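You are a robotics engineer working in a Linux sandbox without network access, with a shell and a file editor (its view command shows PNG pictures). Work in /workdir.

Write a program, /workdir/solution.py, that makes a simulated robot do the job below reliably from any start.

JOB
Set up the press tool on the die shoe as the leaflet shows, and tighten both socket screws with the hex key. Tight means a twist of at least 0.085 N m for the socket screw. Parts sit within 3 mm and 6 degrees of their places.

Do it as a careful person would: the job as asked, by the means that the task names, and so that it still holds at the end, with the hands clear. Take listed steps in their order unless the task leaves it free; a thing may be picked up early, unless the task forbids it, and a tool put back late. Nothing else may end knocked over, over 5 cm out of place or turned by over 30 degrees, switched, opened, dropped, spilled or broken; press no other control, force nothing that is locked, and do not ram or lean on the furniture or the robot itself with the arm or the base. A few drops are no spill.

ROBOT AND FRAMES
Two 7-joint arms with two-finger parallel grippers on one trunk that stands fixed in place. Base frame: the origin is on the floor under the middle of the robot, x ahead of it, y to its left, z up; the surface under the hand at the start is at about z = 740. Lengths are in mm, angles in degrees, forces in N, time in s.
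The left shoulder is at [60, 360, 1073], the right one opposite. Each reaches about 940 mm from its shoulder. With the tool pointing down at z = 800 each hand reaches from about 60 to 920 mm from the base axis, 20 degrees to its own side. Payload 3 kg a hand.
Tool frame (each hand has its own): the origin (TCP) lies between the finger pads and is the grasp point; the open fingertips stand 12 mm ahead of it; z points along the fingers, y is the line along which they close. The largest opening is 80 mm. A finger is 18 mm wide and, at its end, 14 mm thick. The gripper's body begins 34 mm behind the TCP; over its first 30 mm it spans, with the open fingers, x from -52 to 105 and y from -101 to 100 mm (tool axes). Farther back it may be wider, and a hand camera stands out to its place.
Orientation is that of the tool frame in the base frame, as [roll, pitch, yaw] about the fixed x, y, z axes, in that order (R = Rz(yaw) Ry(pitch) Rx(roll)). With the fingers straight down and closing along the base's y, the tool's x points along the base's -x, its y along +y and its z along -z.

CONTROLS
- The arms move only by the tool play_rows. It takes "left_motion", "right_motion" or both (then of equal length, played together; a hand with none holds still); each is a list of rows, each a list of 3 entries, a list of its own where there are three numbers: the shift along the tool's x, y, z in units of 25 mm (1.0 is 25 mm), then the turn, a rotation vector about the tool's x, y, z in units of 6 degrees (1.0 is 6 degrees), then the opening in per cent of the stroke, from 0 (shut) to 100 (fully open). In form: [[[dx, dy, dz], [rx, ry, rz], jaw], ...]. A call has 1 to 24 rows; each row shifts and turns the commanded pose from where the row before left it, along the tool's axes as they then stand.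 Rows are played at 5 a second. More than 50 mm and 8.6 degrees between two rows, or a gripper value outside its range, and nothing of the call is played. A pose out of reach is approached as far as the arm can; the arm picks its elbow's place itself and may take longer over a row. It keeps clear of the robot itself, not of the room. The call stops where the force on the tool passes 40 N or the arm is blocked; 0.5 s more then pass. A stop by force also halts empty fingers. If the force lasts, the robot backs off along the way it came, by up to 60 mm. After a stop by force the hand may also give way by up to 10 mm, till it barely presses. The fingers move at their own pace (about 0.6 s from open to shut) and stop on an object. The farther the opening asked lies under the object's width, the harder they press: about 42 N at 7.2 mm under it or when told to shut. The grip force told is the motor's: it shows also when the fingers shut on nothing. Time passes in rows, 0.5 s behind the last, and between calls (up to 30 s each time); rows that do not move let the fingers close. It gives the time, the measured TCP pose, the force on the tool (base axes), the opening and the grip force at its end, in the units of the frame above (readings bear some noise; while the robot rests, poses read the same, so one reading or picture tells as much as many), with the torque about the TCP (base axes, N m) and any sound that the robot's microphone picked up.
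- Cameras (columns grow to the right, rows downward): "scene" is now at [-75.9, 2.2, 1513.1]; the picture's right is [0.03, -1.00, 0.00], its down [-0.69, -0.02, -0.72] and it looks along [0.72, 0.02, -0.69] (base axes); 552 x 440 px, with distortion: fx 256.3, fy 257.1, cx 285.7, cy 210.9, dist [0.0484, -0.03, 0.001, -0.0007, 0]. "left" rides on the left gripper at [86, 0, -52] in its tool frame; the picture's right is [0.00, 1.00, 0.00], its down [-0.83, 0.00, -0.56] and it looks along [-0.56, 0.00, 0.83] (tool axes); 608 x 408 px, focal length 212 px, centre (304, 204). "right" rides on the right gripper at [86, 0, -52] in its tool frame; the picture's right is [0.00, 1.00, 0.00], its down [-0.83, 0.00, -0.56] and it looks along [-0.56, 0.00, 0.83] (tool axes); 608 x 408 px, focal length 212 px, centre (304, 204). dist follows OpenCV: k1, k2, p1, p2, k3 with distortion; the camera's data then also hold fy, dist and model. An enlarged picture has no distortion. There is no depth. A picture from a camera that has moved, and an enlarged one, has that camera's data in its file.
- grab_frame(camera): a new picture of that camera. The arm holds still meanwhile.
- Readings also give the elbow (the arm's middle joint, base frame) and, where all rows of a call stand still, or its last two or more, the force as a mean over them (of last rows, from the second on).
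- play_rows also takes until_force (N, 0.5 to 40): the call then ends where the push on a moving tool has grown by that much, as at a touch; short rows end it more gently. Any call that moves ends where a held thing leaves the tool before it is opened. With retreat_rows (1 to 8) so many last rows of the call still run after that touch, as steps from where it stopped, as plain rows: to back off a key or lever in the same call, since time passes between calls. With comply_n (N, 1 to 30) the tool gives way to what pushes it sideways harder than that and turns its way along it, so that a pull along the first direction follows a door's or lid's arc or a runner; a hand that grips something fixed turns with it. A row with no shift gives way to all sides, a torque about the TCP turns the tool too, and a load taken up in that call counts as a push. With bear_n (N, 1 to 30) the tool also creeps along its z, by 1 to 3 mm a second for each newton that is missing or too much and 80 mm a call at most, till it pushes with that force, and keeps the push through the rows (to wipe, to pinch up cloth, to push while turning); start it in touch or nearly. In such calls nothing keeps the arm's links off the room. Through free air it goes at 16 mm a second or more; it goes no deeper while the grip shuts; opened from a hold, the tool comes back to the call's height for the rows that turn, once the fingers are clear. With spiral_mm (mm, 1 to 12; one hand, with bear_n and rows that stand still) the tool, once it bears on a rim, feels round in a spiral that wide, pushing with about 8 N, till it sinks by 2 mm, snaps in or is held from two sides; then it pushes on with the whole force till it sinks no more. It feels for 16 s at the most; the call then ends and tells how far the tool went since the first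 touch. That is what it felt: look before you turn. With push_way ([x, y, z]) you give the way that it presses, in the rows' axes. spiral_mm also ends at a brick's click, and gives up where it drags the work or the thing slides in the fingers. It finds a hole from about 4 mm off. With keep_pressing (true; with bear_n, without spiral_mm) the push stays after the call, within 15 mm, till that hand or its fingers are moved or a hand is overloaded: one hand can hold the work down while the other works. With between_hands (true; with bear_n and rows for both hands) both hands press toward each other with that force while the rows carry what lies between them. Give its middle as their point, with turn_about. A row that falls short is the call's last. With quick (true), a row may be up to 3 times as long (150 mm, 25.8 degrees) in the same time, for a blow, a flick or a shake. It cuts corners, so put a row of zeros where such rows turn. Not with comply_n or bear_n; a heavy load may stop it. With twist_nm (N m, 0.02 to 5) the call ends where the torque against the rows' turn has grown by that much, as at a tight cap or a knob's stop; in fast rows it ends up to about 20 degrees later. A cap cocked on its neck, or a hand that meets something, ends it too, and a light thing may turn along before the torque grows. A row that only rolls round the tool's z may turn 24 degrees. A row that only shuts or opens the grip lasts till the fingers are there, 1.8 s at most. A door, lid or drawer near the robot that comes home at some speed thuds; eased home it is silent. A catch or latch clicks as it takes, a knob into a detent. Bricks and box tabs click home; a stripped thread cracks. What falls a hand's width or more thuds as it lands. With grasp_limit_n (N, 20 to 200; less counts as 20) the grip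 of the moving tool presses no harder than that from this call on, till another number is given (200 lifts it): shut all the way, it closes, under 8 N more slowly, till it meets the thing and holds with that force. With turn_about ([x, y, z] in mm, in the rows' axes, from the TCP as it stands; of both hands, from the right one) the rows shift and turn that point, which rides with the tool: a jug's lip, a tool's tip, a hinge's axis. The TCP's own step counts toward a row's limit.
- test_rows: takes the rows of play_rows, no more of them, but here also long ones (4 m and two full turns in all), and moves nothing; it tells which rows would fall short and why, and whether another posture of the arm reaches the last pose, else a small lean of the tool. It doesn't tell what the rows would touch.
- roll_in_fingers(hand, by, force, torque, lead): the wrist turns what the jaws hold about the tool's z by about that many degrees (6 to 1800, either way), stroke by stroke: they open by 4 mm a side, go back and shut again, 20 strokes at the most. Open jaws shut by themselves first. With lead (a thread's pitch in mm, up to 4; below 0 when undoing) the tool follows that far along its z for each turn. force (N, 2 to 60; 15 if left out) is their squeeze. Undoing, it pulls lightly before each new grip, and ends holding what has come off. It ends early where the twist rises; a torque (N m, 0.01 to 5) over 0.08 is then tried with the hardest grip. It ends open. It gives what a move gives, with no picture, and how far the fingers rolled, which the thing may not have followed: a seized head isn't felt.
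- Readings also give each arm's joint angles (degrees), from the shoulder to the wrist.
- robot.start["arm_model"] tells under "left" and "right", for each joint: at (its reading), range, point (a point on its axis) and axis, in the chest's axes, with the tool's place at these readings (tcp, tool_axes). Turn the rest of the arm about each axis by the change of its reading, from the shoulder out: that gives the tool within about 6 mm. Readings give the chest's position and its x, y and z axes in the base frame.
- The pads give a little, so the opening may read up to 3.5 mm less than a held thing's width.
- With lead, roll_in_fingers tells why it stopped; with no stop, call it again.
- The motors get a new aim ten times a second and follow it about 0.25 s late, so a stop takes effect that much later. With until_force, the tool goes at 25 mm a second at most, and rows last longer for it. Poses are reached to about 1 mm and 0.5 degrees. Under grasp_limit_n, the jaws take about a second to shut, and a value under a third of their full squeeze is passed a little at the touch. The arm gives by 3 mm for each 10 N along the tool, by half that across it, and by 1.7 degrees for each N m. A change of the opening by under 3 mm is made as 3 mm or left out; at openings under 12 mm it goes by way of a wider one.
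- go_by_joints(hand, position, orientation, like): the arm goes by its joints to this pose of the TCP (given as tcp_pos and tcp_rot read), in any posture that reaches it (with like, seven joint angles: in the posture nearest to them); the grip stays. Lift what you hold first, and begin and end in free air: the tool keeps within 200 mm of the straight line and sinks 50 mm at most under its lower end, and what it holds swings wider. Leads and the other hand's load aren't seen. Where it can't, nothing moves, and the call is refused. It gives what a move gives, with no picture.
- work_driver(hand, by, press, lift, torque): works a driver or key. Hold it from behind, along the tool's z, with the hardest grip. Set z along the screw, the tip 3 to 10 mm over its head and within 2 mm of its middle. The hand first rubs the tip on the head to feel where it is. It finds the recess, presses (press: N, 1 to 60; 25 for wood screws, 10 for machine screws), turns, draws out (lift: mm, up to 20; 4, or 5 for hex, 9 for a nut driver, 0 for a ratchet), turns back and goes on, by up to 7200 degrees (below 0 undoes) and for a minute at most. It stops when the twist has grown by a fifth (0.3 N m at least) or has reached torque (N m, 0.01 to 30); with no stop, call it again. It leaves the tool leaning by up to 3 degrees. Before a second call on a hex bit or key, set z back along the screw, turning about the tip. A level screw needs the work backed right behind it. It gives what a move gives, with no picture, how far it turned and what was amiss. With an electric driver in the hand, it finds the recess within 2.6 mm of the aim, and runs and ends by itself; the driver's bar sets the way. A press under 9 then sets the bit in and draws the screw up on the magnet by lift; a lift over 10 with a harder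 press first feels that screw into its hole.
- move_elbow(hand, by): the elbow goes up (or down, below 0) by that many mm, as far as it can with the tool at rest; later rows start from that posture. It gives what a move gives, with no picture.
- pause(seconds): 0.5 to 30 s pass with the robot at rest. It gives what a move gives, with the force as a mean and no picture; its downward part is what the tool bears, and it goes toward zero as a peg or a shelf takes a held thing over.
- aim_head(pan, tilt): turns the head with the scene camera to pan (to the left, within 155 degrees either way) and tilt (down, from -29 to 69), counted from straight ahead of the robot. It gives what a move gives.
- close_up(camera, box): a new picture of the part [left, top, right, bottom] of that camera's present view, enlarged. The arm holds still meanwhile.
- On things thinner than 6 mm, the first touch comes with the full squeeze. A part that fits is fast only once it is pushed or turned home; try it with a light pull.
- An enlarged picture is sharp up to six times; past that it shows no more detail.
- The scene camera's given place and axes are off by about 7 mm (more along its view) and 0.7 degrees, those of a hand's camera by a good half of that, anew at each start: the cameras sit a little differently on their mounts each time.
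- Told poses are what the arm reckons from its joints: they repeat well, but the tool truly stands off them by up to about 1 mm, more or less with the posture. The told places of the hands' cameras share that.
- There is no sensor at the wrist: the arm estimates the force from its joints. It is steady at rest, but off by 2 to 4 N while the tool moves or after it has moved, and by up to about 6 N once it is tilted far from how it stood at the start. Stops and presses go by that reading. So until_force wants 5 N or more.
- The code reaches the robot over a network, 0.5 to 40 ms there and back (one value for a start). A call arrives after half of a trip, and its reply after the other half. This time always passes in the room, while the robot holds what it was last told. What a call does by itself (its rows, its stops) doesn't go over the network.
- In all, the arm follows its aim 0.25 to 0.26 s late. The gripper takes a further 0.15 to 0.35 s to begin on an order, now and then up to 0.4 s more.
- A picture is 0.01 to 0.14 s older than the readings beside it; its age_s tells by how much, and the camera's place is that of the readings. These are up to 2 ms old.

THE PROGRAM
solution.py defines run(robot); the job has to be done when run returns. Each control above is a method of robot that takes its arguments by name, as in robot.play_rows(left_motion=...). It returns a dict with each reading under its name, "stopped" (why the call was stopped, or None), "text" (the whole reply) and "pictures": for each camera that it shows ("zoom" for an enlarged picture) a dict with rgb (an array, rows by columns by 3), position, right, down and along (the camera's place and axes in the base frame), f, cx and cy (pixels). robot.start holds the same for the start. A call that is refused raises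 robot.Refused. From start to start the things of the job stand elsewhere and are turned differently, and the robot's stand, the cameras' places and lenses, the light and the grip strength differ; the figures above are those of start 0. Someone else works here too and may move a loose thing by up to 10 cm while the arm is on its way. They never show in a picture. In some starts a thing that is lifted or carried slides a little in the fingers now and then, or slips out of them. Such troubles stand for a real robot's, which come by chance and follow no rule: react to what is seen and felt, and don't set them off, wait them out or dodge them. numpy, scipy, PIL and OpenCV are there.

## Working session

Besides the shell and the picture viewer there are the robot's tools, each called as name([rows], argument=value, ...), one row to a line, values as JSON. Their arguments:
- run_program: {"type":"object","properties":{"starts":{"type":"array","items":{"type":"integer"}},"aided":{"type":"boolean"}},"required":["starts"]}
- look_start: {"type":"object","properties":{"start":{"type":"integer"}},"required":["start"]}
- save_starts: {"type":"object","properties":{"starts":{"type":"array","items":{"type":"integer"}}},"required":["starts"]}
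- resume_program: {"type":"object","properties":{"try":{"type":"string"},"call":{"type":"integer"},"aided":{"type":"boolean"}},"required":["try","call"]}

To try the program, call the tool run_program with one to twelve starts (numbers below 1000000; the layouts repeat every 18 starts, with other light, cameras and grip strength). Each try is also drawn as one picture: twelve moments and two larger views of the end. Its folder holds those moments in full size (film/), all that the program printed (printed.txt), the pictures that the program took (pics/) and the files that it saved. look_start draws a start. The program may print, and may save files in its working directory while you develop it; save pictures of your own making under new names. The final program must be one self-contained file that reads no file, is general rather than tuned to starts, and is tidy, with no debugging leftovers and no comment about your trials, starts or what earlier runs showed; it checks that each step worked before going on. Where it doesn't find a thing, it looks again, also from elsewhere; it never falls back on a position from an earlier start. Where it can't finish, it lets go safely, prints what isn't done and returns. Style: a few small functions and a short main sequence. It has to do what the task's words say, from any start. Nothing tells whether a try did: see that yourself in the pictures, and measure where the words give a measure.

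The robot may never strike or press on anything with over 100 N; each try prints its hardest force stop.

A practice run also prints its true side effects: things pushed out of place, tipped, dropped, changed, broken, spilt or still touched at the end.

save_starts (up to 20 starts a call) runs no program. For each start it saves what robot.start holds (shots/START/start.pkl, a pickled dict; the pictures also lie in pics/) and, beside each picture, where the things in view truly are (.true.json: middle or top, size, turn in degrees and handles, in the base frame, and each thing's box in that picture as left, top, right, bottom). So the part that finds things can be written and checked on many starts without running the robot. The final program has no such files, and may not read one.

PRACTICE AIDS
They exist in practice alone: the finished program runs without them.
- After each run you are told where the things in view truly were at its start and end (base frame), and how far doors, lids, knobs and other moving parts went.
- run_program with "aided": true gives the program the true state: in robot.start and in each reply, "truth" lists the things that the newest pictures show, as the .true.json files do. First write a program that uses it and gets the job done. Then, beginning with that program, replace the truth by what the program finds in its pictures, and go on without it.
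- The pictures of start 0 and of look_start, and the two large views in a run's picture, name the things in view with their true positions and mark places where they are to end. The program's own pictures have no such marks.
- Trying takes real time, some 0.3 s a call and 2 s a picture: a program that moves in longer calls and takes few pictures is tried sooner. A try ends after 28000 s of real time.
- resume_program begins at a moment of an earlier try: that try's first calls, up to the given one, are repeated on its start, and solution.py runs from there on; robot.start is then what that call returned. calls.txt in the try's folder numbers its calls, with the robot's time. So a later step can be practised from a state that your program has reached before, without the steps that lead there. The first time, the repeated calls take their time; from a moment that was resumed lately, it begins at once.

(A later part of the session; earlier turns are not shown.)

```bash
cd /workdir && cat dev/p3_job.py | head -420
```

```text
# ---- The job

class Thing(namedtuple('Thing', 'part pose score')):
    """A part as it was last seen."""

    @property
    def upright(self):
        return self.pose[4] == 90

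    @property
    def lying(self):
        return self.part is FALLEN_KEY or self.part.shape.round and not self.upright

    @property
    def top(self):
        return self.pose[:3] + UP * (self.part.shape.width if self.lying else self.part.shape.height) / 2

    @property
    def blocks(self):
        length, width = self.part.shape[:2]
        shank = [(*self.top + 25 * UP, 0, 22, 22)] if self.part is SHANK_PLATE else []
        return [(*self.top, self.pose[3], width if self.upright else length, width)] + shank

    @property
    def neck(self):
        """How far from its middle toward its foot a lying part is taken, so that its top stays free for the other hand."""
        return 42 if self.part is FALLEN_KEY else max(0, self.part.hold + 11 - self.part.shape.length / 2)


def standing(part, top):
    """The pose of a round part that stands with its top at the point."""
    return np.r_[top - UP * part.shape.height / 2, 0, 90]


def headings(arm, part):
    """The yaws from which the hand looks at a part's guide. At the last one it puts the part in, clear of the leaflet."""
    turns = [45, 0] if part is PIN else [0] if part is SHANK_PLATE else [0, 90] if part.hole else [90]
    return arm.shoe[3] - 90 - arm.sign * np.array(turns)


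class Cell:
    """The two arms and what they know: the loose things, what is built so far, where a part was last lost,
    the mirages (seen things that the fingers did not get) and the holes emptied by the present step."""

    def __init__(self, robot):
        self.left, self.right = self.arms = Arm(robot, 'left'), Arm(robot, 'right')
        self.busy, self.lost, self.first_views, self.tight = self.right, None, {}, False
        self.things, self.built, self.mirages, self.emptied = [], [], [], []

    def other(self, arm):
        return self.left if arm is self.right else self.right

    def park(self, arm):
        home = np.array([560., 480. * arm.sign, 1030.])
        if np.linalg.norm(arm.pos - home) > 20:
            arm.travel(home, -45 * arm.sign, CLEAR + 60)

    def use(self, arm):
        """Makes room for this arm."""
        self.busy = arm
        self.park(self.other(arm))
        arm.unwind()
        return arm

    def ground(self, things=(), fixed=FIXED):
        blocks = [(*self.busy.site(x, y, 0)[:2], top, self.busy.shoe[3], *size) for x, y, top, *size in fixed]
        return Ground(sum((thing.blocks for thing in [*self.built, *things] if thing.score > SURE and not thing.lying), blocks))

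    def obstacles(self):
        return self.ground(self.things, FIXED + LEAFLET)

    def find_shoe(self):
        for x, y in (540, 0), (560, -200), (560, 180), (400, 0):
            self.use(self.right).travel(np.array([x, y, 1050.]), 0)
            shoe, match = fit([self.right.look()], SHOE, [x + 100, y, SHOE_TOP, 90, 0], [200, 220, 0, 10, 0], .8)
            note('shoe', shoe, match)
            if match > SURE:
                break
        else:
            raise Failure('the die shoe is not in sight')
        for arm in self.arms:
            self.use(arm).travel(shoe[:3] + [-20, 0, 200], 0)
            calibrate(arm, shoe)
        for y in 240, 0, -235:
            self.first_views[self.right.shoe[1] + y] = self.survey(self.right.site(-38, y, 0))

    def buried(self, thing):
        """Whether a lying part would reach into the shoe or a board, whose edges can look like one."""
        across = turn([0, 0, thing.pose[3]])[:, 1] * min(3.5, thing.part.shape.width / 2 - 2.5)
        beside = self.ground().at(thing.pose[:3] + np.array([across, -across])).max()
        return thing.lying and beside > thing.top[2] and abs(thing.pose[4]) < 15

    def remember(self, things):
        """Notes the things that show best, unless another one is there, or a plate's hole, or the leaflet."""
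        for thing in sorted(things, key=lambda thing: -thing.score):
            x, y = thing.pose[:2] - self.right.shoe[:2]
            if x > 115 - 25 * (y > -135) or thing.upright and thing.top[2] < self.ground(self.things).at(thing.pose) + 4:
                continue
            others = self.things + self.built + [t for t in self.mirages[:-1] if t.upright == thing.upright]
            if all(np.linalg.norm((t.pose - thing.pose)[:2 if thing.upright else 3]) > 10 for t in others):
                self.things.append(thing)

    def fallen(self, views, part, ground, area):
        """Where the part may have come to rest: aslant in a hole, or where the first pictures showed no such thing."""
        found = [hit for pitch in {0, 90 * part.shape.round}
                 for hit in search(views, part.tints, part.shape, ground, area, pitch, 0)]
        found = [(pose, match) for pose, match in found if match > .12 + fit_lying(
            self.first_views[min(self.first_views, key=lambda y: abs(y - pose[1]))], part.shape, pose, [1, 1, 2, 1, 2], .4)[1]]
        if part is HANDLE:
            keys = [Thing(FALLEN_KEY, *fit_lying(views, FALLEN_KEY.shape, np.r_[pose[:3], pose[3] + 90, 0], [2, 2, 2, 3, 35]))
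                    for pose, _ in found]
            keys += [Thing(HANDLE, *fit(views, part.shape, np.r_[screw.top + 87 * UP, 90, 0], [18, 18, 5, 90, 10], .4))
                     for screw in self.built[-2:]]
            return [key._replace(score=.6 * key.score) for key in keys]    # the plates' edges half fit its plain outline
        for mouth in [self.right.site(*PLAN[len(self.built)][1:], part.mouth)] * bool(part.hole) + self.emptied[:2]:
            if (abs(mouth[:2] - area[0]) < area[1]).all():
                found.append(fit_leaning(views, part.shape, mouth - 2 * UP))
        return [Thing(part, pose, match) for pose, match in found if pose[4] == 90 or abs(pose[4]) < 83]

    def survey(self, centre, missing=None):
        """Looks at the place from four sides and notes what stands there, and where a missing part may have fallen."""
        arm = self.use(self.left if centre[1] > self.right.shoe[1] + 80 else self.right)
        centre, half, views = np.r_[min(centre[0], arm.shoe[0] - 20), centre[1], BOARD + 25], np.array([180, 140, 10]), []
        arm.jaw = 80.
        for yaw in np.array([90, 0, -90, -180]) * arm.sign:
            arm.travel(centre + turn([0, 0, yaw]) @ [-25, 0, 200], yaw)
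            views.append(arm.look(centre, half))
        self.things = [thing for thing in self.things if (abs(thing.pose[:2] - centre[:2]) > half[:2] - 5).any()]
        ground, area = self.ground(), (centre[:2], half[:2])
        lifts = {part: -part.sunk for part, _, _ in PLAN[len(self.built):]} | {HANDLE: 66}
        least = {missing: LIKELY, HANDLE: 1.5 * SURE}
        things = []
        for part, lift in lifts.items():
            found = search(views, part.tints, above(part.shape, -lift), ground, area, 90 * part.shape.round, lift)
            things += [Thing(part, pose, match) for pose, match in found if match > least.get(part, SURE)]
        if missing:
            ground = self.ground(self.things + [thing for thing in things if thing.part.tints != missing.tints])
            things += [thing for thing in self.fallen(views, missing, ground, area) if thing.score > LIKELY]
        self.remember(things)
        note('survey', centre, missing and [(t.pose.round().tolist(), round(float(t.score), 2)) for t in self.things if t.part.name == missing.name], len(self.things))
        return views

    def candidates(self, part):
        """The things that may be such a part: the known one or those where one was lost, then everywhere, twice over."""
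        racks = [(-38, y) for y in ((240, 0, -235) if part in PLATES else (-235, 0, 240))]
        places = racks + [(-180, -130), (-180, 130), (-180, -390), (-80, 60), (-80, -200), (-80, 300)]
        first, self.lost = self.lost, None
        for i, centre in enumerate([first] + [self.right.site(x, y, 0) for x, y in places]):
            if i > 6:
                self.mirages = []
            if centre is not None:
                self.survey(centre, part)
            things = [thing for thing in self.things if thing.part.name == part.name]
            things.sort(key=lambda thing: -thing.score - (thing.lying and thing.score > SURE)
                        - (first is not None and np.linalg.norm(thing.pose[:2] - first[:2]) < 50))
            yield from things[:1 if centre is None else 4]

    def ways(self, arm, thing):
        """The ways to close the fingers on a thing from above: TCP, yaw, the width between them, and how much it is liked."""
        part, (length, width), axis = thing.part, thing.part.shape[:2], axis_of(thing.pose)
        tcp, ground = thing.top + UP * (12 - part.hold), self.ground(self.things)
        if thing.upright:
            yield from ((tcp, yaw, width, -abs(arm.wrap(yaw) + 90 * arm.sign) / 100) for yaw in range(0, 360, 5))
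        elif part is SHANK_PLATE:
            yield from ((thing.top + 21 * UP, yaw, 20, -abs(arm.wrap(yaw)) / 100) for yaw in thing.pose[3] + np.array([90, -90]))
        elif not thing.lying:
            for yaw in thing.pose[3] + np.array([0, 180]):
                yield tcp + 5 * (part in PLATES) * down(yaw)[:, 0], yaw, width, -abs(arm.wrap(yaw) + 45 * arm.sign) / 100
        else:
            backs = [thing.neck, 70] if part is FALLEN_KEY else [thing.neck] + [-40, 40] * (part is PILLAR)
            backs += [np.sign(axis[2]) * (8 - length / 2)] if abs(axis[2]) > .25 else []
            for back, angle, side in product(backs, ANGLES, (0, -1, 1)):
                yaw, sin, cos = thing.pose[3] + angle, abs(np.sin(np.radians(angle))), abs(np.cos(np.radians(angle)))
                aside = side * max(3, (12.5 if cos > .5 else 10.5) - width / 2)
                tcp = thing.pose[:3] - axis * back * (cos > .5) + aside * down(yaw)[:, 0]
                tcp[2] = np.clip(ground.at(tcp) + 12.7, tcp[2] + 3, tcp[2] + 9)
                span = min(length * sin + width * cos, (22 * sin + width) / cos)
                if span < 66 and length * sin * cos < 30 and thing.pose[2] + abs(axis[2]) * length / 2 < tcp[2] + 30:
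                    yield tcp, yaw, span, -3 * (angle > 0) - 2 * (back != thing.neck) - 2 * abs(side) - 4 * sin - 8 * sin * cos

    def grasps(self, arm, thing):
        """The ways (TCP, yaw, opening) to take the thing, those with the most room for the hand first."""
        points, rated = self.obstacles().around(thing.pose, (150, 150), 2).reshape(-1, 3), []
        for (tcp, yaw, width, liking), spare in product(self.ways(arm, thing), (14, 8, 4)):
            gap = room(points, tcp, yaw, width + spare) if arm.turns_to(yaw) else -np.inf
            if gap > (-60 if thing.part in PLATES else -20):
                rated.append((min(gap, 2) * 8 + min(gap, 6) + spare / 4 + liking, tcp, yaw, width + spare))
        note('grasps', [round(r[0]) for r in sorted(rated, key=lambda grasp: -grasp[0])[:3]])
        return [grasp[1:] for grasp in sorted(rated, key=lambda grasp: -grasp[0])]

    def inspect(self, arm, thing, yaw, height):
        """Looks at the thing from two places, steeply if it lies, and returns it as it is seen now."""
        shape, views = thing.part.shape, []
        half = abs(axis_of(thing.pose)) * shape.length / 2 + shape.width / 2 + 9
        beside = -55 * np.sign(down(yaw)[0, 1] + .01)
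        for offset in ((-40, 45, 0), (-40, -45, 0)) if thing.lying else ((0, beside, 0), (0, 0, 0)):
            spot = thing.pose[:3] + down(yaw) @ offset
            arm.travel(np.r_[spot[:2], max(arm.clear(spot), height)], yaw)
            if not any(offset) and height < arm.pos[2] - 3:
                arm.lower(np.r_[spot[:2], height], 8)
            views.append(arm.look(thing.pose[:3], half))
        if not thing.upright:
            seen = [Thing(thing.part, *fit_lying(views, shape, thing.pose, [4, 4, 4, 35 if thing.part is HANDLE else 6, 7]))]
            if thing.lying:
                level = self.ground().at(thing.pose) + shape.width / 2 - shape.slope / 5
                rest = np.r_[thing.pose[:2], level, seen[0].pose[3], shape.slope]
                flat = Thing(thing.part, *fit_lying(views, shape, rest, [7, 7, 0, 90 if shape.length < 31 else 6, 0]))
                seen = [flat] if flat.score > seen[0].score - .08 else seen
        else:
            seen = [Thing(part, *fit(views, above(part.shape, part.sunk), standing(part, thing.top), [5, 5, 4, 0, 0]))
                    for part in ([PIN, SCREW] if thing.part in (PIN, SCREW) and thing.top[2] < CLEAR else [thing.part])]
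        note('inspect', thing.pose, [(t.part.name, t.pose.round(1).tolist(), round(float(t.score), 2)) for t in seen])
        best = max(seen, key=lambda thing: thing.score)
        still_there = score(views[1:], above(best.part.shape, best.part.sunk * best.upright), best.pose[None], .3)[0] > .1
        return best._replace(score=best.score * (still_there and not self.buried(best)))

    def way_out(self, arm, thing, ground, points):
        """The shift that slides a thing to where the fingers have the most room round it; lengthwise for one that can roll."""
        (length, width), heading = thing.part.shape[:2], thing.pose[3]
        grid = np.mgrid[-1:1:9j, -1:1:3j, :1].reshape(3, -1).T
        body = thing.pose[:3] + grid * [length / 2 - 2, width / 2 - 3, 0] @ down(heading).T

        def merit(shift):
            spot = np.r_[(thing.pose[:3] + shift)[:2], ground.at(body + shift).max() + thing.top[2] - thing.pose[2]]
            near, moved = points[(abs(points - spot) < 160).all(1)], thing._replace(pose=np.r_[spot, heading, 0])
            space = max([room(near, tcp, yaw, span + 10) for tcp, yaw, span, _ in self.ways(arm, moved)] + [-30])
            blocked = (ground.at(np.linspace(body, body + shift, 12)) > thing.pose[2]).mean()
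            far = np.linalg.norm(shift) / 30 + np.linalg.norm(spot - arm.site(-130, 0, 0)) / 20
            return 2 * min(4, space) - 2000 * blocked - far

        angles = [0, 180] if thing.part is PILLAR else [0, 25, -25, 180, 155, 205] if thing.lying else range(0, 360, 30)
        shifts = [way * turn([0, 0, heading + angle])[:, 0] for way in (20, 45, 70, 100, 140) for angle in angles]
        shifts = [shift for shift in shifts if arm.reaches(thing.top + shift) and thing.pose[0] + shift[0] > arm.shoe[0] - 190]
        return max(shifts, key=merit, default=0 * UP)

    def drag(self, arm, thing):
        """Draws a thing that leaves the fingers no room to a freer place, with the shut fingertips."""
        ground = self.obstacles()
        points = ground.around(thing.pose, (300, 300), 3).reshape(-1, 3)
        shift = self.way_out(arm, thing, ground, points)
        grips = [(thing.top + 12 * UP + side * down(yaw)[:, 0], yaw)
                 for yaw in thing.pose[3] + np.array([90, -90]) for side in (0, -4, 4, -7, 7) if arm.turns_to(yaw)]
        spot, yaw = max(grips, key=lambda g: min(3, *(room(points, g[0] + share * shift, g[1], 0) for share in (0, .5, 1))))
        note('drag', shift, spot, yaw)
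        arm.jaw = 0.
        arm.travel(np.r_[spot[:2], arm.clear(spot)], yaw)
        arm.lower(spot - 7 * UP, 5)
        arm.play(arm.rows(arm.point + shift, arm.yaw, 0, 6), bear_n=7)
        arm.rise(CLEAR + 20)

    def take(self, arm, thing, grasps):
        """Lowers the open hand round the thing, in another way if it meets something, and grips."""
        height, tried = arm.pos[2], []
        for tcp, yaw, opening in grasps:
            if len(tried) > 3 or any(np.linalg.norm(tcp - t) < 1 and opening > o - 8 for t, o in tried):
                continue
            note('grasp', arm.side, tcp, yaw, opening)
            tried.append((tcp, opening))
            arm.jaw = opening
            if abs(arm.wrap(yaw) - arm.yaw) > 12:
                arm.rise(arm.clear(tcp))
            arm.move([*tcp[:2], arm.pos[2]], yaw)
            short = arm.lower(tcp, 8)
            note('short %.1f' % short)
            if short < max(3, thing.part.hold - 3 if thing.part in PLATES else thing.lying * thing.part.shape.width / 2 - 1.5):
                break
            arm.rise(height)
        else:
            if not thing.upright:
                self.mirages += [thing] * thing.lying
                self.drag(arm, thing)
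            raise Trouble(f'the fingers meet something beside the {thing.part.name}')
        arm.grip(0)
        length, width = thing.part.shape[:2]
        if arm.width < (2 if thing.lying else max(2, opening - 20)):
            self.mirages.append(thing)
            raise Trouble(f'the fingers did not get the {thing.part.name}')
        arm.held = min(arm.width, 4.5) if thing.lying else arm.width
        arm.load = np.maximum(width, length * (np.ones(2) if thing.lying else abs(axis_of(thing.pose) @ arm.rot)[:2])) / 2
        centred = thing.upright or thing.part is SHANK_PLATE    # by the groove in the pads
        arm.tip = arm.rot.T @ (2 * thing.pose[:3] - thing.top - arm.pos) * [not centred, 0, 1]

    def pick(self, part, takers):
        """Finds a loose part of the kind and grips it. Returns the arm and the thing as it lies."""
        def effort(arm, thing):
            passing = 100 * takers.get(self.other(arm), 10) if thing.lying else 1000 * (arm not in takers)
            return np.linalg.norm(arm.outward(thing.top)) + (passing if arm.reaches(thing.top) else 5000)

        for thing in self.candidates(part):
            arm = self.use(min(self.arms, key=lambda arm: effort(arm, thing)))
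            self.things = [t for t in self.things if t is not thing]
            for _, yaw, arm.jaw in self.grasps(arm, thing)[:1]:
                thing = self.inspect(arm, thing, yaw, thing.top[2] + 50)
                if thing.part.name == part.name and thing.score > (LIKELY if thing.lying else SURE):
                    if thing.upright and part.sunk:
                        self.emptied.append(np.r_[thing.pose[:2], BOARD])
                    self.take(arm, thing, self.grasps(arm, thing))
                    return arm, thing
                self.things += [thing] * int(thing.score > SURE)
        raise Failure(f'the {part.name} is not in sight')

    def carry(self, arm, goal, yaw, sag=0.):
        """Takes what the hand holds to over the goal: low over the ground, and by the open bench in front of the shoe."""
        ground, yaw, front = self.obstacles(), arm.wrap(yaw), np.r_[min(goal[0], arm.shoe[0] - 100), goal[1:]]
        corners = np.vstack([ground.route(arm.point, front, min(arm.load) + 18, arm.shoe), goal])
        marks = np.r_[0, np.linalg.norm(np.diff(corners[:, :2], axis=0), axis=1).cumsum()]
        count = int(max(marks[-1] / 16, np.linalg.norm(arm.angles(goal, yaw) - arm.angles()) / 6)) + 2
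        path = np.stack([np.interp(np.linspace(0, marks[-1], count), marks, values) for values in corners.T], 1)
        lean = max(arm.lean(point, arm.tip[2]) for point in corners)
        boxes = np.vstack([hand(arm.width) - [arm.tip[0], arm.tip[0], 0, 2 * lean - arm.tip[2]], [-arm.load[0], *arm.load, -sag]])
        for point, heading in zip(path, np.linspace(arm.yaw, yaw, count)):
            beside, under = gaps(point, heading, boxes, ground.around(point, (150, 150), 3).reshape(-1, 3))
            point[2] += 9 - under[beside < 10].min()
        ahead = np.arange(count) - np.arange(count)[:, None]
        path[:, 2] = (path[:, 2] - np.maximum(0, np.maximum(22 * (ahead - 1), -8 * (ahead + 1)))).max(1)
        note('carry', corners[:, :2].round().tolist(), (path[:, 2] - ground.at(path)).round().astype(int).tolist())
        arm.rise(path[0, 2], 7)
        if arm.point[2] > path[0, 2] + 8:
            arm.lower(path[0], 10)
        if not arm.play(arm.through(path[1:], yaw)):
            raise Trouble('the hand met something on its way')

    def set_down(self, arm, thing):
        """Puts what the hand holds on the free bench in front of the shoe, where both arms reach it."""
        spot = arm.site(-142, 0, BENCH - SHOE_TOP)
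        square = 90 * round((arm.yaw - thing.pose[3]) / 90) - 90 * (thing.part is FALLEN_KEY)
        yaw = square if thing.lying else headings(arm, thing.part)[-1]
        self.carry(arm, spot, yaw, 0 if thing.upright else abs(axis_of(thing.pose)[2]) * thing.part.shape.length / 2)
        arm.lower(spot + 8 * UP)
        arm.lower(spot - 3 * UP, 5, 2)
        note('set down', arm.point)
        self.things.append(Thing(thing.part, np.r_[arm.point + thing.top - thing.pose[:3], 90, 90 * thing.upright], 1.))
        self.lost = None if thing.upright else arm.point
        arm.grip(min(80, arm.width + 14))
        arm.rise(CLEAR + 20)

    def hand_over(self, giver, thing):
        """Turns a part that was lying upright and lets the other hand take it by its top."""
        taker, part, yaw = self.other(giver), thing.part, -90 * giver.sign
        tilt = np.degrees(np.arccos(-axis_of(thing.pose) @ giver.rot[:, 2]))
        spot = giver.site(-150, 0, max(160, 112 - giver.tip[0]))
        self.carry(giver, spot, yaw, 5)
        giver.tip = giver.tip - [0, 0, part.shape.width / 2]
        giver.move(spot, yaw)
        giver.move(spot, yaw, tilt)
        taker.unwind()
        thing = Thing(HANDLE, np.r_[spot, 0, 0], 1.) if part is FALLEN_KEY else Thing(part, np.r_[spot, 0, 90], 1.)
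        heading = 0 if part is FALLEN_KEY else -yaw
        taker.jaw = thing.part.shape.width + 14
        taker.travel(thing.top + [0, -80 * giver.sign, 90], heading, CLEAR + 150)
        seen = self.inspect(taker, thing, heading, thing.top[2] + 65)
        if seen.score < .2:
            raise Trouble(f'the {part.name} does not show in the {giver.side} hand')
        heading += ((seen.pose[3] + 90) % 180 - 90) * (part is FALLEN_KEY)
        thing = thing._replace(pose=np.r_[seen.top - UP * thing.part.shape.height / 2, seen.pose[3:]])
        self.take(taker, thing, [(thing.top + UP * (12 - part.hold), heading, taker.jaw)])
        giver.grip(part.shape.width + 14)
        giver.move(giver.point - 90 * giver.rot[:, 2], yaw, tilt)
        giver.move(giver.point + [0, 130 * giver.sign, 60], yaw)
        return self.use(taker)

    def fetch(self, part, takers):
        """Returns one of the takers (the arms that can put it in, each with its lean) once it holds the part upright."""
        for _ in range(5):
            arm, thing = self.pick(part, takers)
            if arm in takers and not thing.lying and (part not in PLATES or abs(thing.pose[4]) < 5):
                return arm
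            by_its_neck = axis_of(thing.pose) @ arm.rot[:, 0] < -.975 and arm.tip[0] < 2 - thing.neck
            if thing.lying and by_its_neck and self.other(arm) in takers:
                return self.hand_over(arm, thing)
            self.set_down(arm, thing)
        raise Trouble(f'no arm got hold of the {part.name}')

    def sight(self, arm, part, mouth, touched):
        """Looks at the held part and its hole from two sides. Corrects the tip for sliding; returns where the hole is."""
        shape, shots = part.shape, []
        for heading in headings(arm, part):
            arm.move(mouth + 16 * UP, heading)
            half = [12, 12, shape.length / 2 + 18] if shape.round else [30, 80, 10]
            shots.append((arm.look(arm.point + UP * (shape.height / 2 - 10 * shape.round), np.array(half)), arm.rot))
        guess = np.r_[down() @ arm.tip + UP * shape.height / 2, 0, 90 * shape.round]
        foot = shape._replace(edges=shape.edges[shape.edges[:, 0] < 20 - shape.length / 2])
        outline, spans = (foot, [7 * touched, 1, 0, 0, 0]) if shape.round else (shape, [9, 1, 4, 1, 9])
        pose, match = fit(arm.in_hand(shots[-1][0]), outline, guess, spans)
        note('in hand', down() @ (pose[:3] - UP * shape.height / 2), arm.tip, pose[3:], '%.2f' % match)
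        if match > (SURE if shape.round else .42) and part is not SHANK_PLATE:
            arm.tip = down() @ (pose[:3] - UP * shape.height / 2) * [1, 0, 1]
        if not part.hole:
            return mouth
        views = [View(v.rgb, v.pos - np.clip(pose[1], -.6, .6) * rot[:, 1], v.axes, v.f, v.centre) for v, rot in shots]
        hole, match = fit(views, ring(part.hole), np.r_[mouth, 0, 0], [2, 2, 1.5, 0, 0])
        note('hole', hole[:3] - mouth, '%.2f' % match)
        return hole[:3] if match > .4 and np.linalg.norm(hole[:3] - mouth) < 4 else mouth

    def feel(self, arm, part, aim, taps):
        """Taps round the aim, and tells whether the foot of the held part has sunk into its guide."""
        level = aim[2]
        for tap in taps * (1 if part.hole else 2):
            for height, force in (9, 10), (3, 8), (-9, 5):
                arm.lower(aim + arm.rot @ [*tap, 0] + height * UP, force, 3)
            if part in BUTTONS:
                arm.stay(6, bear_n=13, comply_n=2)
            note('tap', tap, arm.point - aim)
            if arm.point[2] < level - (3 if part in BUTTONS else 5):
                return True
            level = np.clip(arm.point[2], level, aim[2] + 2)
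        return False

    def find_thread(self, arm, aim):
        """Touches the shank plate for its height, puts the screw through it, and tells whether it has sunk into the thread."""
        arm.lower(aim + [-7, 0, 3], 8, 3)
        arm.stay(6, bear_n=4)
        note('ref', arm.point - aim)
        arm.tip = arm.tip + UP * (arm.point[2] - aim[2])
        arm.rise(aim[2] + 9, 5)
        if not self.feel(arm, SCREW, aim, TAPS):
            return False
        arm.lower([*arm.point[:2], aim[2] - 20], 5, 3)
```

```bash
cd /workdir && sed -n 420,720p dev/p3_job.py
```

```text
        arm.lower([*arm.point[:2], aim[2] - 20], 5, 3)
        if arm.rub(aim[2] - 17.4):
            return True
        arm.rise(aim[2], 4)
        return False

    def insert(self, arm, part, x, y):
        """Puts the held part into its hole or over the pillars, and lets go."""
        mouth, end = arm.site(x, y, part.mouth), arm.site(x, y, part.foot + (8 if part is SPRING else -1))[2]
        self.carry(arm, mouth, headings(arm, part)[0])
        for attempt in range(3):
            aim = self.sight(arm, part, mouth, attempt > 0)
            if self.find_thread(arm, aim) if part is SCREW else self.feel(arm, part, aim, TAPS if attempt else TAPS[:1]):
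                break
            arm.tip = arm.tip + UP * max(arm.point[2] - aim[2], 0 if part in BUTTONS else -5)
            arm.rise(mouth[2] + 16, 8)
        else:
            raise Trouble(f'the {part.name} does not go in')
        if part is not SCREW and arm.lower([*arm.point[:2], end], step=4) > 2 and part is not SPRING:
            arm.stay(8, bear_n=17 if part.foot < 0 else 6, comply_n=2)
            if part in PUNCHES:    # its tip may stand beside the stripper plate's hole
                arm.rub(end + 3)
        note('end', arm.point - aim, '%.1f' % (arm.point[2] - end))
        arm.grip(arm.width + 12)
        arm.rise(CLEAR + 20)

    def placed(self, arm, part, x, y):
        """The part as it is seen in its guide, or None."""
        shape, views, way = part.shape, [], part.mouth - part.foot
        guess = np.r_[arm.site(x, y, part.foot + shape.height / 2 + way / 2), arm.shoe[3], 90 * shape.round]
        top, hidden = Thing(part, guess, 0).top, way if part.hole else 0
        shown = shape.height - hidden
        arm.jaw = 60.
        for aside in -35, 35:
            arm.travel(np.r_[top[:2] + [-50, aside], max(CLEAR, top[2] + 60)], 0)
            views.append(arm.look(top - UP * shown / 2, np.r_[(16, 16) if shape.round else (30, 78), (shown + way) / 2 + 6]))
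        spans = [6, 6, way / 2 + 10, 0, 0] if part is SCREW else [2, 2, way / 2 + 3] + ([0, 0] if shape.round else [1, 6])
        thing = Thing(part, *fit(views, above(shape, hidden) if shape.round else shape, guess, spans))
        note('placed', thing.pose - guess + [0, 0, way / 2, 0, 0], '%.2f' % thing.score)
        near = np.linalg.norm(thing.pose[:2] - guess[:2]) < 1.5 * spans[0] and thing.pose[2] > guess[2] - spans[2]
        return thing._replace(score=1.) if near and thing.score > (LIKELY if part is SCREW else SURE) else None

    def press(self, arm, thing):
        """Pushes the part home with the shut fingertips."""
        arm.jaw = 0.
        arm.travel(np.r_[thing.top[:2], max(CLEAR, thing.top[2] + 45)], headings(arm, thing.part)[-1])
        arm.lower(thing.top + 6 * UP, step=4)
        for force in (12, 22, 30) if thing.part in BUTTONS else (10,):
            arm.stay(7, bear_n=force, comply_n=2)
        note('press', arm.pos - thing.top - 12.3 * UP)
        arm.stay(3, bear_n=1)
        arm.rise(CLEAR + 20)

    def seated(self, arm, part, x, y):
        """The part once it sits at its place, or None if it isn't there. One that stands proud is pushed home or put in anew."""
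        for allowed in 1.5, 1.5, 2.5:
            thing = self.placed(self.use(arm), part, x, y)
            if thing is None:
                return None
            slant = 0 if thing.upright else 40 * abs(axis_of(thing.pose)[2]) - .5
            off = thing.top - arm.site(x, y, part.foot + part.shape.height)
            if np.linalg.norm(off) < allowed + 1 if part is SCREW else off[2] + slant < allowed:
                return thing
            if part in (SCREW, *PUNCHES):    # it has missed the hole in the plate below
                self.take(arm, thing, self.grasps(arm, thing))
                arm.move(arm.point - off * [1, 1, 0], step=2)
                self.insert(arm, part, x, y)
            else:
                self.press(arm, thing)
        raise Failure(f'the {part.name} does not go home')

    def let_go(self):
        """Puts down whatever the hands hold and lifts them clear. Notes where to look for it."""
        self.lost = self.busy.pos
        for arm in self.other(self.busy), self.busy:
            with suppress(Trouble):
                if arm.held:
                    arm.travel(arm.site(-135, 40 * arm.sign, CLEAR - SHOE_TOP), arm.yaw)
                    arm.lower(np.r_[arm.point[:2], BENCH - 3], 5)
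                    self.lost = arm.point
            with suppress(Trouble):
                if arm.jaw == 0:
                    arm.grip(min(80, arm.width + 12))
                    arm.rise(arm.pos[2] + 30)
                arm.rise(CLEAR + 20)

    @contextmanager
    def attempt(self, part):
        """Lets go safely if what is tried with the part goes wrong."""
        try:
            yield
        except Trouble as trouble:
            print(f'{part.name}: {trouble}; looking again')
            self.let_go()

    def install(self, part, x, y):
        leans = {arm: arm.lean(arm.site(x, y, part.mouth), part.shape.height) for arm in self.arms}
        takers = {arm: lean for arm, lean in leans.items() if lean <= max(min(leans.values()), 8 if part is SCREW else 2.5)}
        self.mirages, self.emptied, near = [], [], False
        for _ in range(17):
            with self.attempt(part):
                thing = near and self.seated(self.busy if self.busy in takers else self.other(self.busy), part, x, y)
                if thing:
                    self.things = [t for t in self.things if np.linalg.norm(t.top - thing.top) > 10]
                    self.built, self.lost = self.built + [thing], None
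                    return
                try:
                    self.insert(self.fetch(part, takers), part, x, y)
                    self.lost = self.busy.pos
                finally:
                    near |= np.linalg.norm((self.busy.pos - self.busy.site(x, y, 0))[:2]) < 30
        raise Failure(f'the {part.name} could not be fitted')

    def find_tip(self, arm):
        """Measures where the key's tip hangs; it can swing and slide between the pads. Returns the picture."""
        view = arm.look(arm.pos + arm.rot @ [0, 0, 52], np.array([30, 30, 58]))
        pose, match = fit(arm.in_hand(view), KEY_TIP, np.r_[down() @ arm.tip, 0, 90], [14, 2, 5, 0, 0])
        note('tip', down() @ pose[:3], '%.2f' % match)
        if match > .5:
            arm.tip = down() @ pose[:3]
        return view

    def draw_out(self, arm, height):
        """Lifts the key out of a socket. It binds while it is twisted, so it is eased back into its play first."""
        for spin in -5, -3, 7, -10:
            arm.play([(-UP / 2, spin / 2 * UP)] * 2 + [(0 * UP, 0 * UP)])
            if arm.play(arm.rows(np.r_[arm.point[:2], height], arm.yaw, 0, 4), until_force=9):
                return
            note('binds', arm.point)
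        raise Trouble('the key sticks in the screw')

    def take_key(self, arm, heads):
        """Grips the key. If it has dropped into a socket, sets it upright there and draws it out."""
        self.fetch(HANDLE, {arm: 0}).tip[2] += 87
        for head in heads:
            if np.linalg.norm(arm.point - head) < 25:
                arm.move([*head[:2], arm.point[2]], step=3)
                self.draw_out(arm, head[2] + 19)

    def stroke(self, arm, head):
        """Sets the key into the screw head and turns it by up to four flats. Returns the head's place and whether it resisted."""
        out = arm.outward(head)
        start = np.degrees(np.arctan2(out[1], out[0])) + 170
        if abs(arm.point[:2] - arm.shoe[:2]).max() > 60:
            self.carry(arm, head, start)
        arm.travel(head + 17 * UP, start, head[2] + 17 if np.linalg.norm(arm.point[:2] - head[:2]) < 9 else SHOE_TOP + 105)
        pose, match = fit([self.find_tip(arm)], above(SCREW.shape, 24.5), standing(SCREW, head), [2, 2, 0, 0, 0])
        note('head', pose[:2] - head[:2], '%.2f' % match)
        head = pose[:3] + 15 * UP if match > SURE else head
        arm.move(head + 6 * UP)
        arm.lower(head - 10 * UP, 5, 3)
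        if abs(arm.tip[0]) > 1:
            arm.play(arm.rows(arm.point, arm.yaw - 61, 0, 9), bear_n=5, twist_nm=.3)
            arm.tip[0] = 0
            arm.play(arm.rows(np.r_[head[:2], arm.point[2]], arm.yaw, 0, 1))
        resisted = not arm.play([(0 * UP, 12.3 * UP)] * round((arm.yaw - start + 246) / 12.3), bear_n=5, twist_nm=.3)
        note('stroke', '%.1f>%.1f' % (head[2] - SHOE_TOP - SOCKET, arm.point[2] - SHOE_TOP), arm.point[:2] - head[:2], resisted, '%.0f' % (start - arm.yaw), arm.width)
        depth = (head[2] - arm.point[2]) * (np.linalg.norm((head - arm.point)[:2]) < 3)
        self.draw_out(arm, head[2] + 19)
        return head - UP * max(0, depth - SOCKET), resisted and depth > SOCKET - 2

    def put_back(self, arm, home, yaw):
        """Stands the key in its holder again."""
        self.carry(arm, home, yaw)
        arm.move(home + 16 * UP)
        hole, match = fit([self.find_tip(arm)], ring(HANDLE.hole), np.r_[home, 0, 0], [2.5, 2.5, 0, 0, 0])
        note('holder', hole[:3] - home, match)
        if not self.feel(arm, HANDLE, hole[:3] if match > SURE else home, TAPS):
            raise Trouble('it does not go into its holder')
        arm.lower([*arm.point[:2], home[2] - 22], step=4)
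        note('key back', arm.point - home)
        arm.grip(34)
        arm.rise(CLEAR + 60)

    def tighten(self):
        """Runs both screws down by turns, so that the shank plate stays level, and puts the key back."""
        arm, key = self.right, next(self.candidates(HANDLE), None)
        if key is None:
            raise Failure('the hex key is not in sight')
        heads, stops, i = [thing.top for thing in self.built if thing.part is SCREW], [0, 0], 1
        for _ in range(60):
            try:
                if not arm.held:
                    self.take_key(arm, heads)
                if self.tight:
                    return self.put_back(arm, np.r_[key.pose[:2], BOARD], (key.pose[3] + 45) % 180 - 45)
                heads[i], resisted = self.stroke(arm, heads[i])
                stops[i] = (stops[i] + 1) * resisted
                self.tight = min(stops) >= 2
                if stops[1 - i] <= stops[i] and (resisted or heads[i][2] < heads[1 - i][2] - 1.2):
                    i = 1 - i
            except Trouble as trouble:
                print(f'hex key: {trouble}; trying again')
                if not arm.held:
                    self.let_go()
        raise Failure('the hex key is not back in its holder' if self.tight else 'the screws did not get tight')


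def run(robot):
    cell = Cell(robot)
    try:
        cell.find_shoe()
        for step in PLAN:
            cell.install(*step)
        cell.tighten()
        if not cell.seated(cell.right, SHANK_PLATE, 0, 0):
            raise Failure('the shank plate no longer shows at its place')
        print('The press tool is set up and both screws are tight.')
    except (Failure, Trouble, robot.Refused) as trouble:
        rest = [f'fit the {part.name}' for part, _, _ in PLAN[len(cell.built):]] + ['tighten the screws'] * (not cell.tight)
        print(f'Not finished: {trouble}. Steps left: {", ".join(rest) or "none"}.')
        cell.let_go()
    for arm in cell.arms:
        with suppress(Trouble):
            cell.park(arm)
```

```bash
cd /workdir && cat dev/p2_arm.py
```

```text
# ---- Moving

class Arm:
    """An arm with its hand camera. Moves are given for its tip: the TCP, or the foot of what it holds."""

    def __init__(self, robot, side):
        self.robot, self.side, self.sign = robot, side, 1 if side == 'left' else -1
        self.mount, self.twist = np.array([86.4, 0., -52.]), np.eye(3)
        self.tip, self.tilt, self.held, self.load, self.shoe = np.zeros(3), 0., 0., (0., 0.), np.full(4, np.inf)
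        self.read(robot.start)
        self.jaw = min(80., self.width)

    def read(self, reply):
        self.pos = np.array(reply[self.side + '_tcp_pos'], float)
        self.rot = Rotation.from_euler('xyz', reply[self.side + '_tcp_rot'], degrees=True).as_matrix()
        self.width, self.joints = reply[self.side + '_gripper_width'], np.array(reply[self.side + '_joint angles'])
        self.yaw = self.wrap(np.degrees(np.arctan2(-self.rot[0, 1], self.rot[1, 1])))

    @property
    def point(self):
        return self.pos + self.rot @ self.tip

    def wrap(self, yaw):
        """The same yaw, as near as can be to the middle of the wrist's range."""
        return (yaw + 45 * self.sign + 180) % 360 - 180 - 45 * self.sign

    def turns_to(self, yaw):
        return abs(self.wrap(yaw) + 45 * self.sign) <= 140

    def outward(self, point):
        return np.r_[point[:2] - [60, 360 * self.sign], 0]

    def lean(self, point, below=0.):
        """How far the tool has to lean outward for a tip, so far below the TCP, to reach the point."""
        length = 210 + below
        reach = np.sqrt(max(0, 719 ** 2 - (point[2] + length - 1073) ** 2)) + 85
        return np.degrees(np.clip((np.linalg.norm(self.outward(point)) - reach) / length, 0, .7))

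    def reaches(self, point):
        out = self.outward(point)
        return self.lean(point) < 6 and abs(out[1]) < 1.3 * out[0]

    def site(self, x, y, z):
        """A point given from the middle of the shoe's top, as this arm has measured the shoe."""
        return self.shoe[:3] + turn([0, 0, self.shoe[3] - 90]) @ [x, y, z]

    def play(self, rows, **options):
        """Plays the rows and tells whether they ran to their end."""
        rows = [[list(np.divide(shift, 25)), list(np.divide(spin, 6)), self.jaw / .8] for shift, spin in rows]
        for i in range(0, len(rows), 24):
            reply = self.robot.play_rows(**{self.side + '_motion': rows[i:i + 24]}, **options)
            self.read(reply)
            if self.width < self.held - 3:
                self.held, self.tip = 0., np.zeros(3)
                raise Trouble('it slipped out of the fingers')
            if reply['stopped']:
                return False
        return True

    def stay(self, count, **options):
        return self.play([(0 * UP, 0 * UP)] * count, **options)

    def through(self, points, yaw, tilt=0.):
        """Rows that take the tip through the points while the hand turns evenly to the yaw, the tilt and the lean needed."""
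        first, last = self.angles(), self.angles(points[-1], yaw, tilt)
        pos, rot, rows = self.pos, self.rot, []
        for point, angles in zip(points, np.linspace(first, last, len(points) + 1)[1:]):
            aim = turn(angles[2:]) @ down(*angles[:2])
            shift = np.round(rot.T @ (point - aim @ self.tip - pos), 1)
            spin = np.round(Rotation.from_matrix(rot.T @ aim).as_rotvec(degrees=True), 1)
            pos, rot = pos + rot @ shift, rot @ turn(spin)
            rows.append((shift, spin))
        return rows

    def angles(self, goal=None, yaw=0., tilt=0.):
        """The hand's yaw, tilt and lean (a rotation vector): at a goal, or as it stands."""
        if goal is None:
            lean = Rotation.from_matrix(self.rot @ down(self.yaw, self.tilt).T)
            return np.r_[self.yaw, self.tilt, lean.as_rotvec(degrees=True)]
        out = self.outward(goal)
        return np.r_[yaw, tilt, np.cross(out, UP) / np.linalg.norm(out) * self.lean(goal, self.tip[2]) * (tilt == 0)]

    def rows(self, goal, yaw, tilt, step):
        swing = np.linalg.norm(self.angles(goal, yaw, tilt) - self.angles())
        count = max(1, np.linalg.norm(goal - self.point) / step, swing / 6.5)
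        return self.through(np.linspace(self.point, goal, int(np.ceil(count)) + 1)[1:], yaw, tilt)

    def move(self, goal, yaw=None, tilt=0., step=35.):
        """Goes straight to the goal through free air."""
        goal, yaw = np.array(goal, float), self.yaw if yaw is None else self.wrap(yaw)
        for _ in range(3):
            rows = self.rows(goal, yaw, tilt, step) + [(0 * UP, 0 * UP)]
            self.tilt = tilt
            if not self.play(rows) or np.linalg.norm(self.point - goal) < 1.5:
                break
        if np.linalg.norm(self.point - goal) > 10:
            raise Trouble(f'the {self.side} arm did not get to {goal.round()}')

    def lower(self, goal, force=6., step=5.):
        """Goes slowly toward the goal till it touches, and tells how far above the goal it ended."""
        self.play(self.rows(np.array(goal, float), self.yaw, self.tilt, step), until_force=force)
        return self.point[2] - goal[2]

    def rub(self, level):
        """Moves the tip round in small circles under a light push to find a hole. Tells whether it has sunk under the level."""
        corners = [0 * UP] + [turn([0, 0, angle])[:, 0] for angle in range(0, 361, 60)] + [0 * UP] * 3
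        for radius in 1.5, 2.5, 1, 2, 3:
            if self.point[2] > level:
                self.play([(radius * shift, 0 * UP) for shift in np.diff(corners, axis=0)], bear_n=4)
                note('rub', radius, self.point - level * UP)
        self.stay(3, bear_n=3, comply_n=2)
        return self.point[2] < level

    def unwind(self):
        """Brings the joints back to an easy posture at the same pose if the shoulder has wound up."""
        out = self.outward(self.pos)
        bearing = -self.sign * np.degrees(np.arctan2(out[1], out[0]))
        if abs(self.joints[0] - bearing) > 75 and not self.held:
            note('unwind', self.joints)
            self.rise(CLEAR + 170)
            angles = list(Rotation.from_matrix(self.rot).as_euler('xyz', degrees=True))
            like = [bearing, 20, 0, 110, 0, 60, bearing + self.sign * self.yaw]
            with suppress(self.robot.Refused):
                self.read(self.robot.go_by_joints(hand=self.side, position=list(self.pos), orientation=angles, like=like))
            note('unwound', self.joints)

    def rise(self, height, step=35.):
        if self.point[2] < height - 2:
            self.move([*self.point[:2], height], tilt=self.tilt, step=step)

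    def clear(self, point):
        """How high the TCP has to be here to pass over everything and to turn in front of the leaflet."""
        return np.clip(BENCH + 35 + 1.73 * (point[0] - self.shoe[0]), CLEAR, CLEAR + 120)

    def travel(self, goal, yaw, height=0.):
        """Goes up to the height, or as high as the hand has to be, then across and on to the goal."""
        height = max(height, self.clear(self.pos) - self.tip[2], self.clear(goal) - self.tip[2])
        self.rise(height)
        self.move([*goal[:2], max(height, goal[2])], yaw)
        if goal[2] < height:
            self.move(goal, yaw)

    def grip(self, opening):
        self.jaw, self.held = float(opening), 0.
        if opening:
            self.tip = np.zeros(3)
        self.stay(2)

    def look(self, centre=None, half=20.):
        """A picture of the box round the centre, or the whole picture."""
        lens = np.array([[0., 1., 0.], [-.8266, 0., -.5628], [-.5628, 0., .8266]]).T
        camera = View(None, self.pos + self.rot @ self.mount, self.rot @ lens @ self.twist, 212., [304, 204])
        box = [0, 0, 608, 408]
        if centre is not None:
            corners = np.clip(camera.project(centre + half * (np.indices((2, 2, 2)).reshape(3, -1).T * 2 - 1)), 0, box[2:])
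            box = np.r_[np.floor(corners.min(0)), np.ceil(corners.max(0))] if np.ptp(corners, axis=0).min() > 15 else box
        picture = self.robot.close_up(camera=self.side, box=[int(b) for b in box])['pictures']['zoom']
        axes = np.stack([picture['right'], picture['down'], picture['along']], 1)
        return View(picture['rgb'], camera.pos, axes @ self.twist, picture['f'], [picture['cx'], picture['cy']])

    def in_hand(self, view):
        """The view as from a hand that points straight down at the origin, as it stands now."""
        level = down() @ self.rot.T
        return [View(view.rgb, level @ (view.pos - self.pos), level @ view.axes, view.f, view.centre)]


def calibrate(arm, shoe):
    """Measures the shoe, and how the hand camera sits on its mount, from five sides."""
    shots = []
    for x, y, z, yaw in (-20, 40, 150, 0), (0, 0, 110, -70), (10, -30, 80, 0), (-35, 0, 130, 90), (20, 0, 70, 90):
        arm.move(shoe[:3] + [x, -y * arm.sign, z], -yaw * arm.sign)
        shots.append((arm.look(shoe[:3] + [15, 0, 0], np.array([35, 72, 0])), arm.rot))

    def views(x):
        return [View(v.rgb, v.pos + rot @ x[:3], v.axes @ turn(x[3:6]), v.f, v.centre) for v, rot in shots]

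    def holes(pose):
        return pose[:3] + (SHOE_HOLES * [1, 1, 0]) @ turn([0, 0, pose[3]]).T

    def misses(x):
        return np.ravel([(v.project(holes(x[6:])) - pixels) * 150 / v.f for v, pixels in zip(views(x), seen)])

    pattern = SHOE._replace(grain=1.4, edges=SHOE.edges[(abs(SHOE.edges[:, :2] + [0, 5]) < [70, 45]).all(1)])
    x = np.r_[np.zeros(6), shoe[:4]]
    for span in 14, 3, 1:
        seen = [v.project(holes(fit([v], pattern, np.r_[x[6:], 0], [span, span, span / 2, 1, 0])[0])) for v in views(x)]
        x = least_squares(lambda x: np.r_[misses(x), 3 * (x[8] - shoe[2])], x, loss='soft_l1', f_scale=.3).x
    if misses(x).std() > .6:
        raise Trouble(f'the {arm.side} camera could not measure the shoe')
    arm.mount, arm.twist, arm.shoe = arm.mount + x[:3], arm.twist @ turn(x[3:6]), x[6:]
    note('cal', arm.side, x, misses(x).std())


def hand(opening):
    """Fingers, body and camera as boxes: from x, to x, half width, height of the underside over the TCP."""
    return np.array([[-9, 9, opening / 2 + 15, -12], [-11, 11, opening / 2 + 27, 10], [-25, 25, 103, 33],
                     [-52, -25, 17, 45], [70, 112, 15, 30], [25, 85, 8, 66]])


def gaps(origin, yaw, boxes, points):
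    """How far each of the ground's points is beside each box, and how far under it."""
    back, front, side, under = boxes.T
    x, y, z = ((points - origin) @ down(yaw)).T[:, :, None]
    return np.maximum(np.maximum(back - x, x - front), abs(y) - side), z + under


def room(points, tcp, yaw, opening):
    """The least gap between the hand and the ground's points."""
    return np.maximum(*gaps(tcp, yaw, hand(opening), points[points[:, 2] > tcp[2] - 9])).min(initial=99)
```

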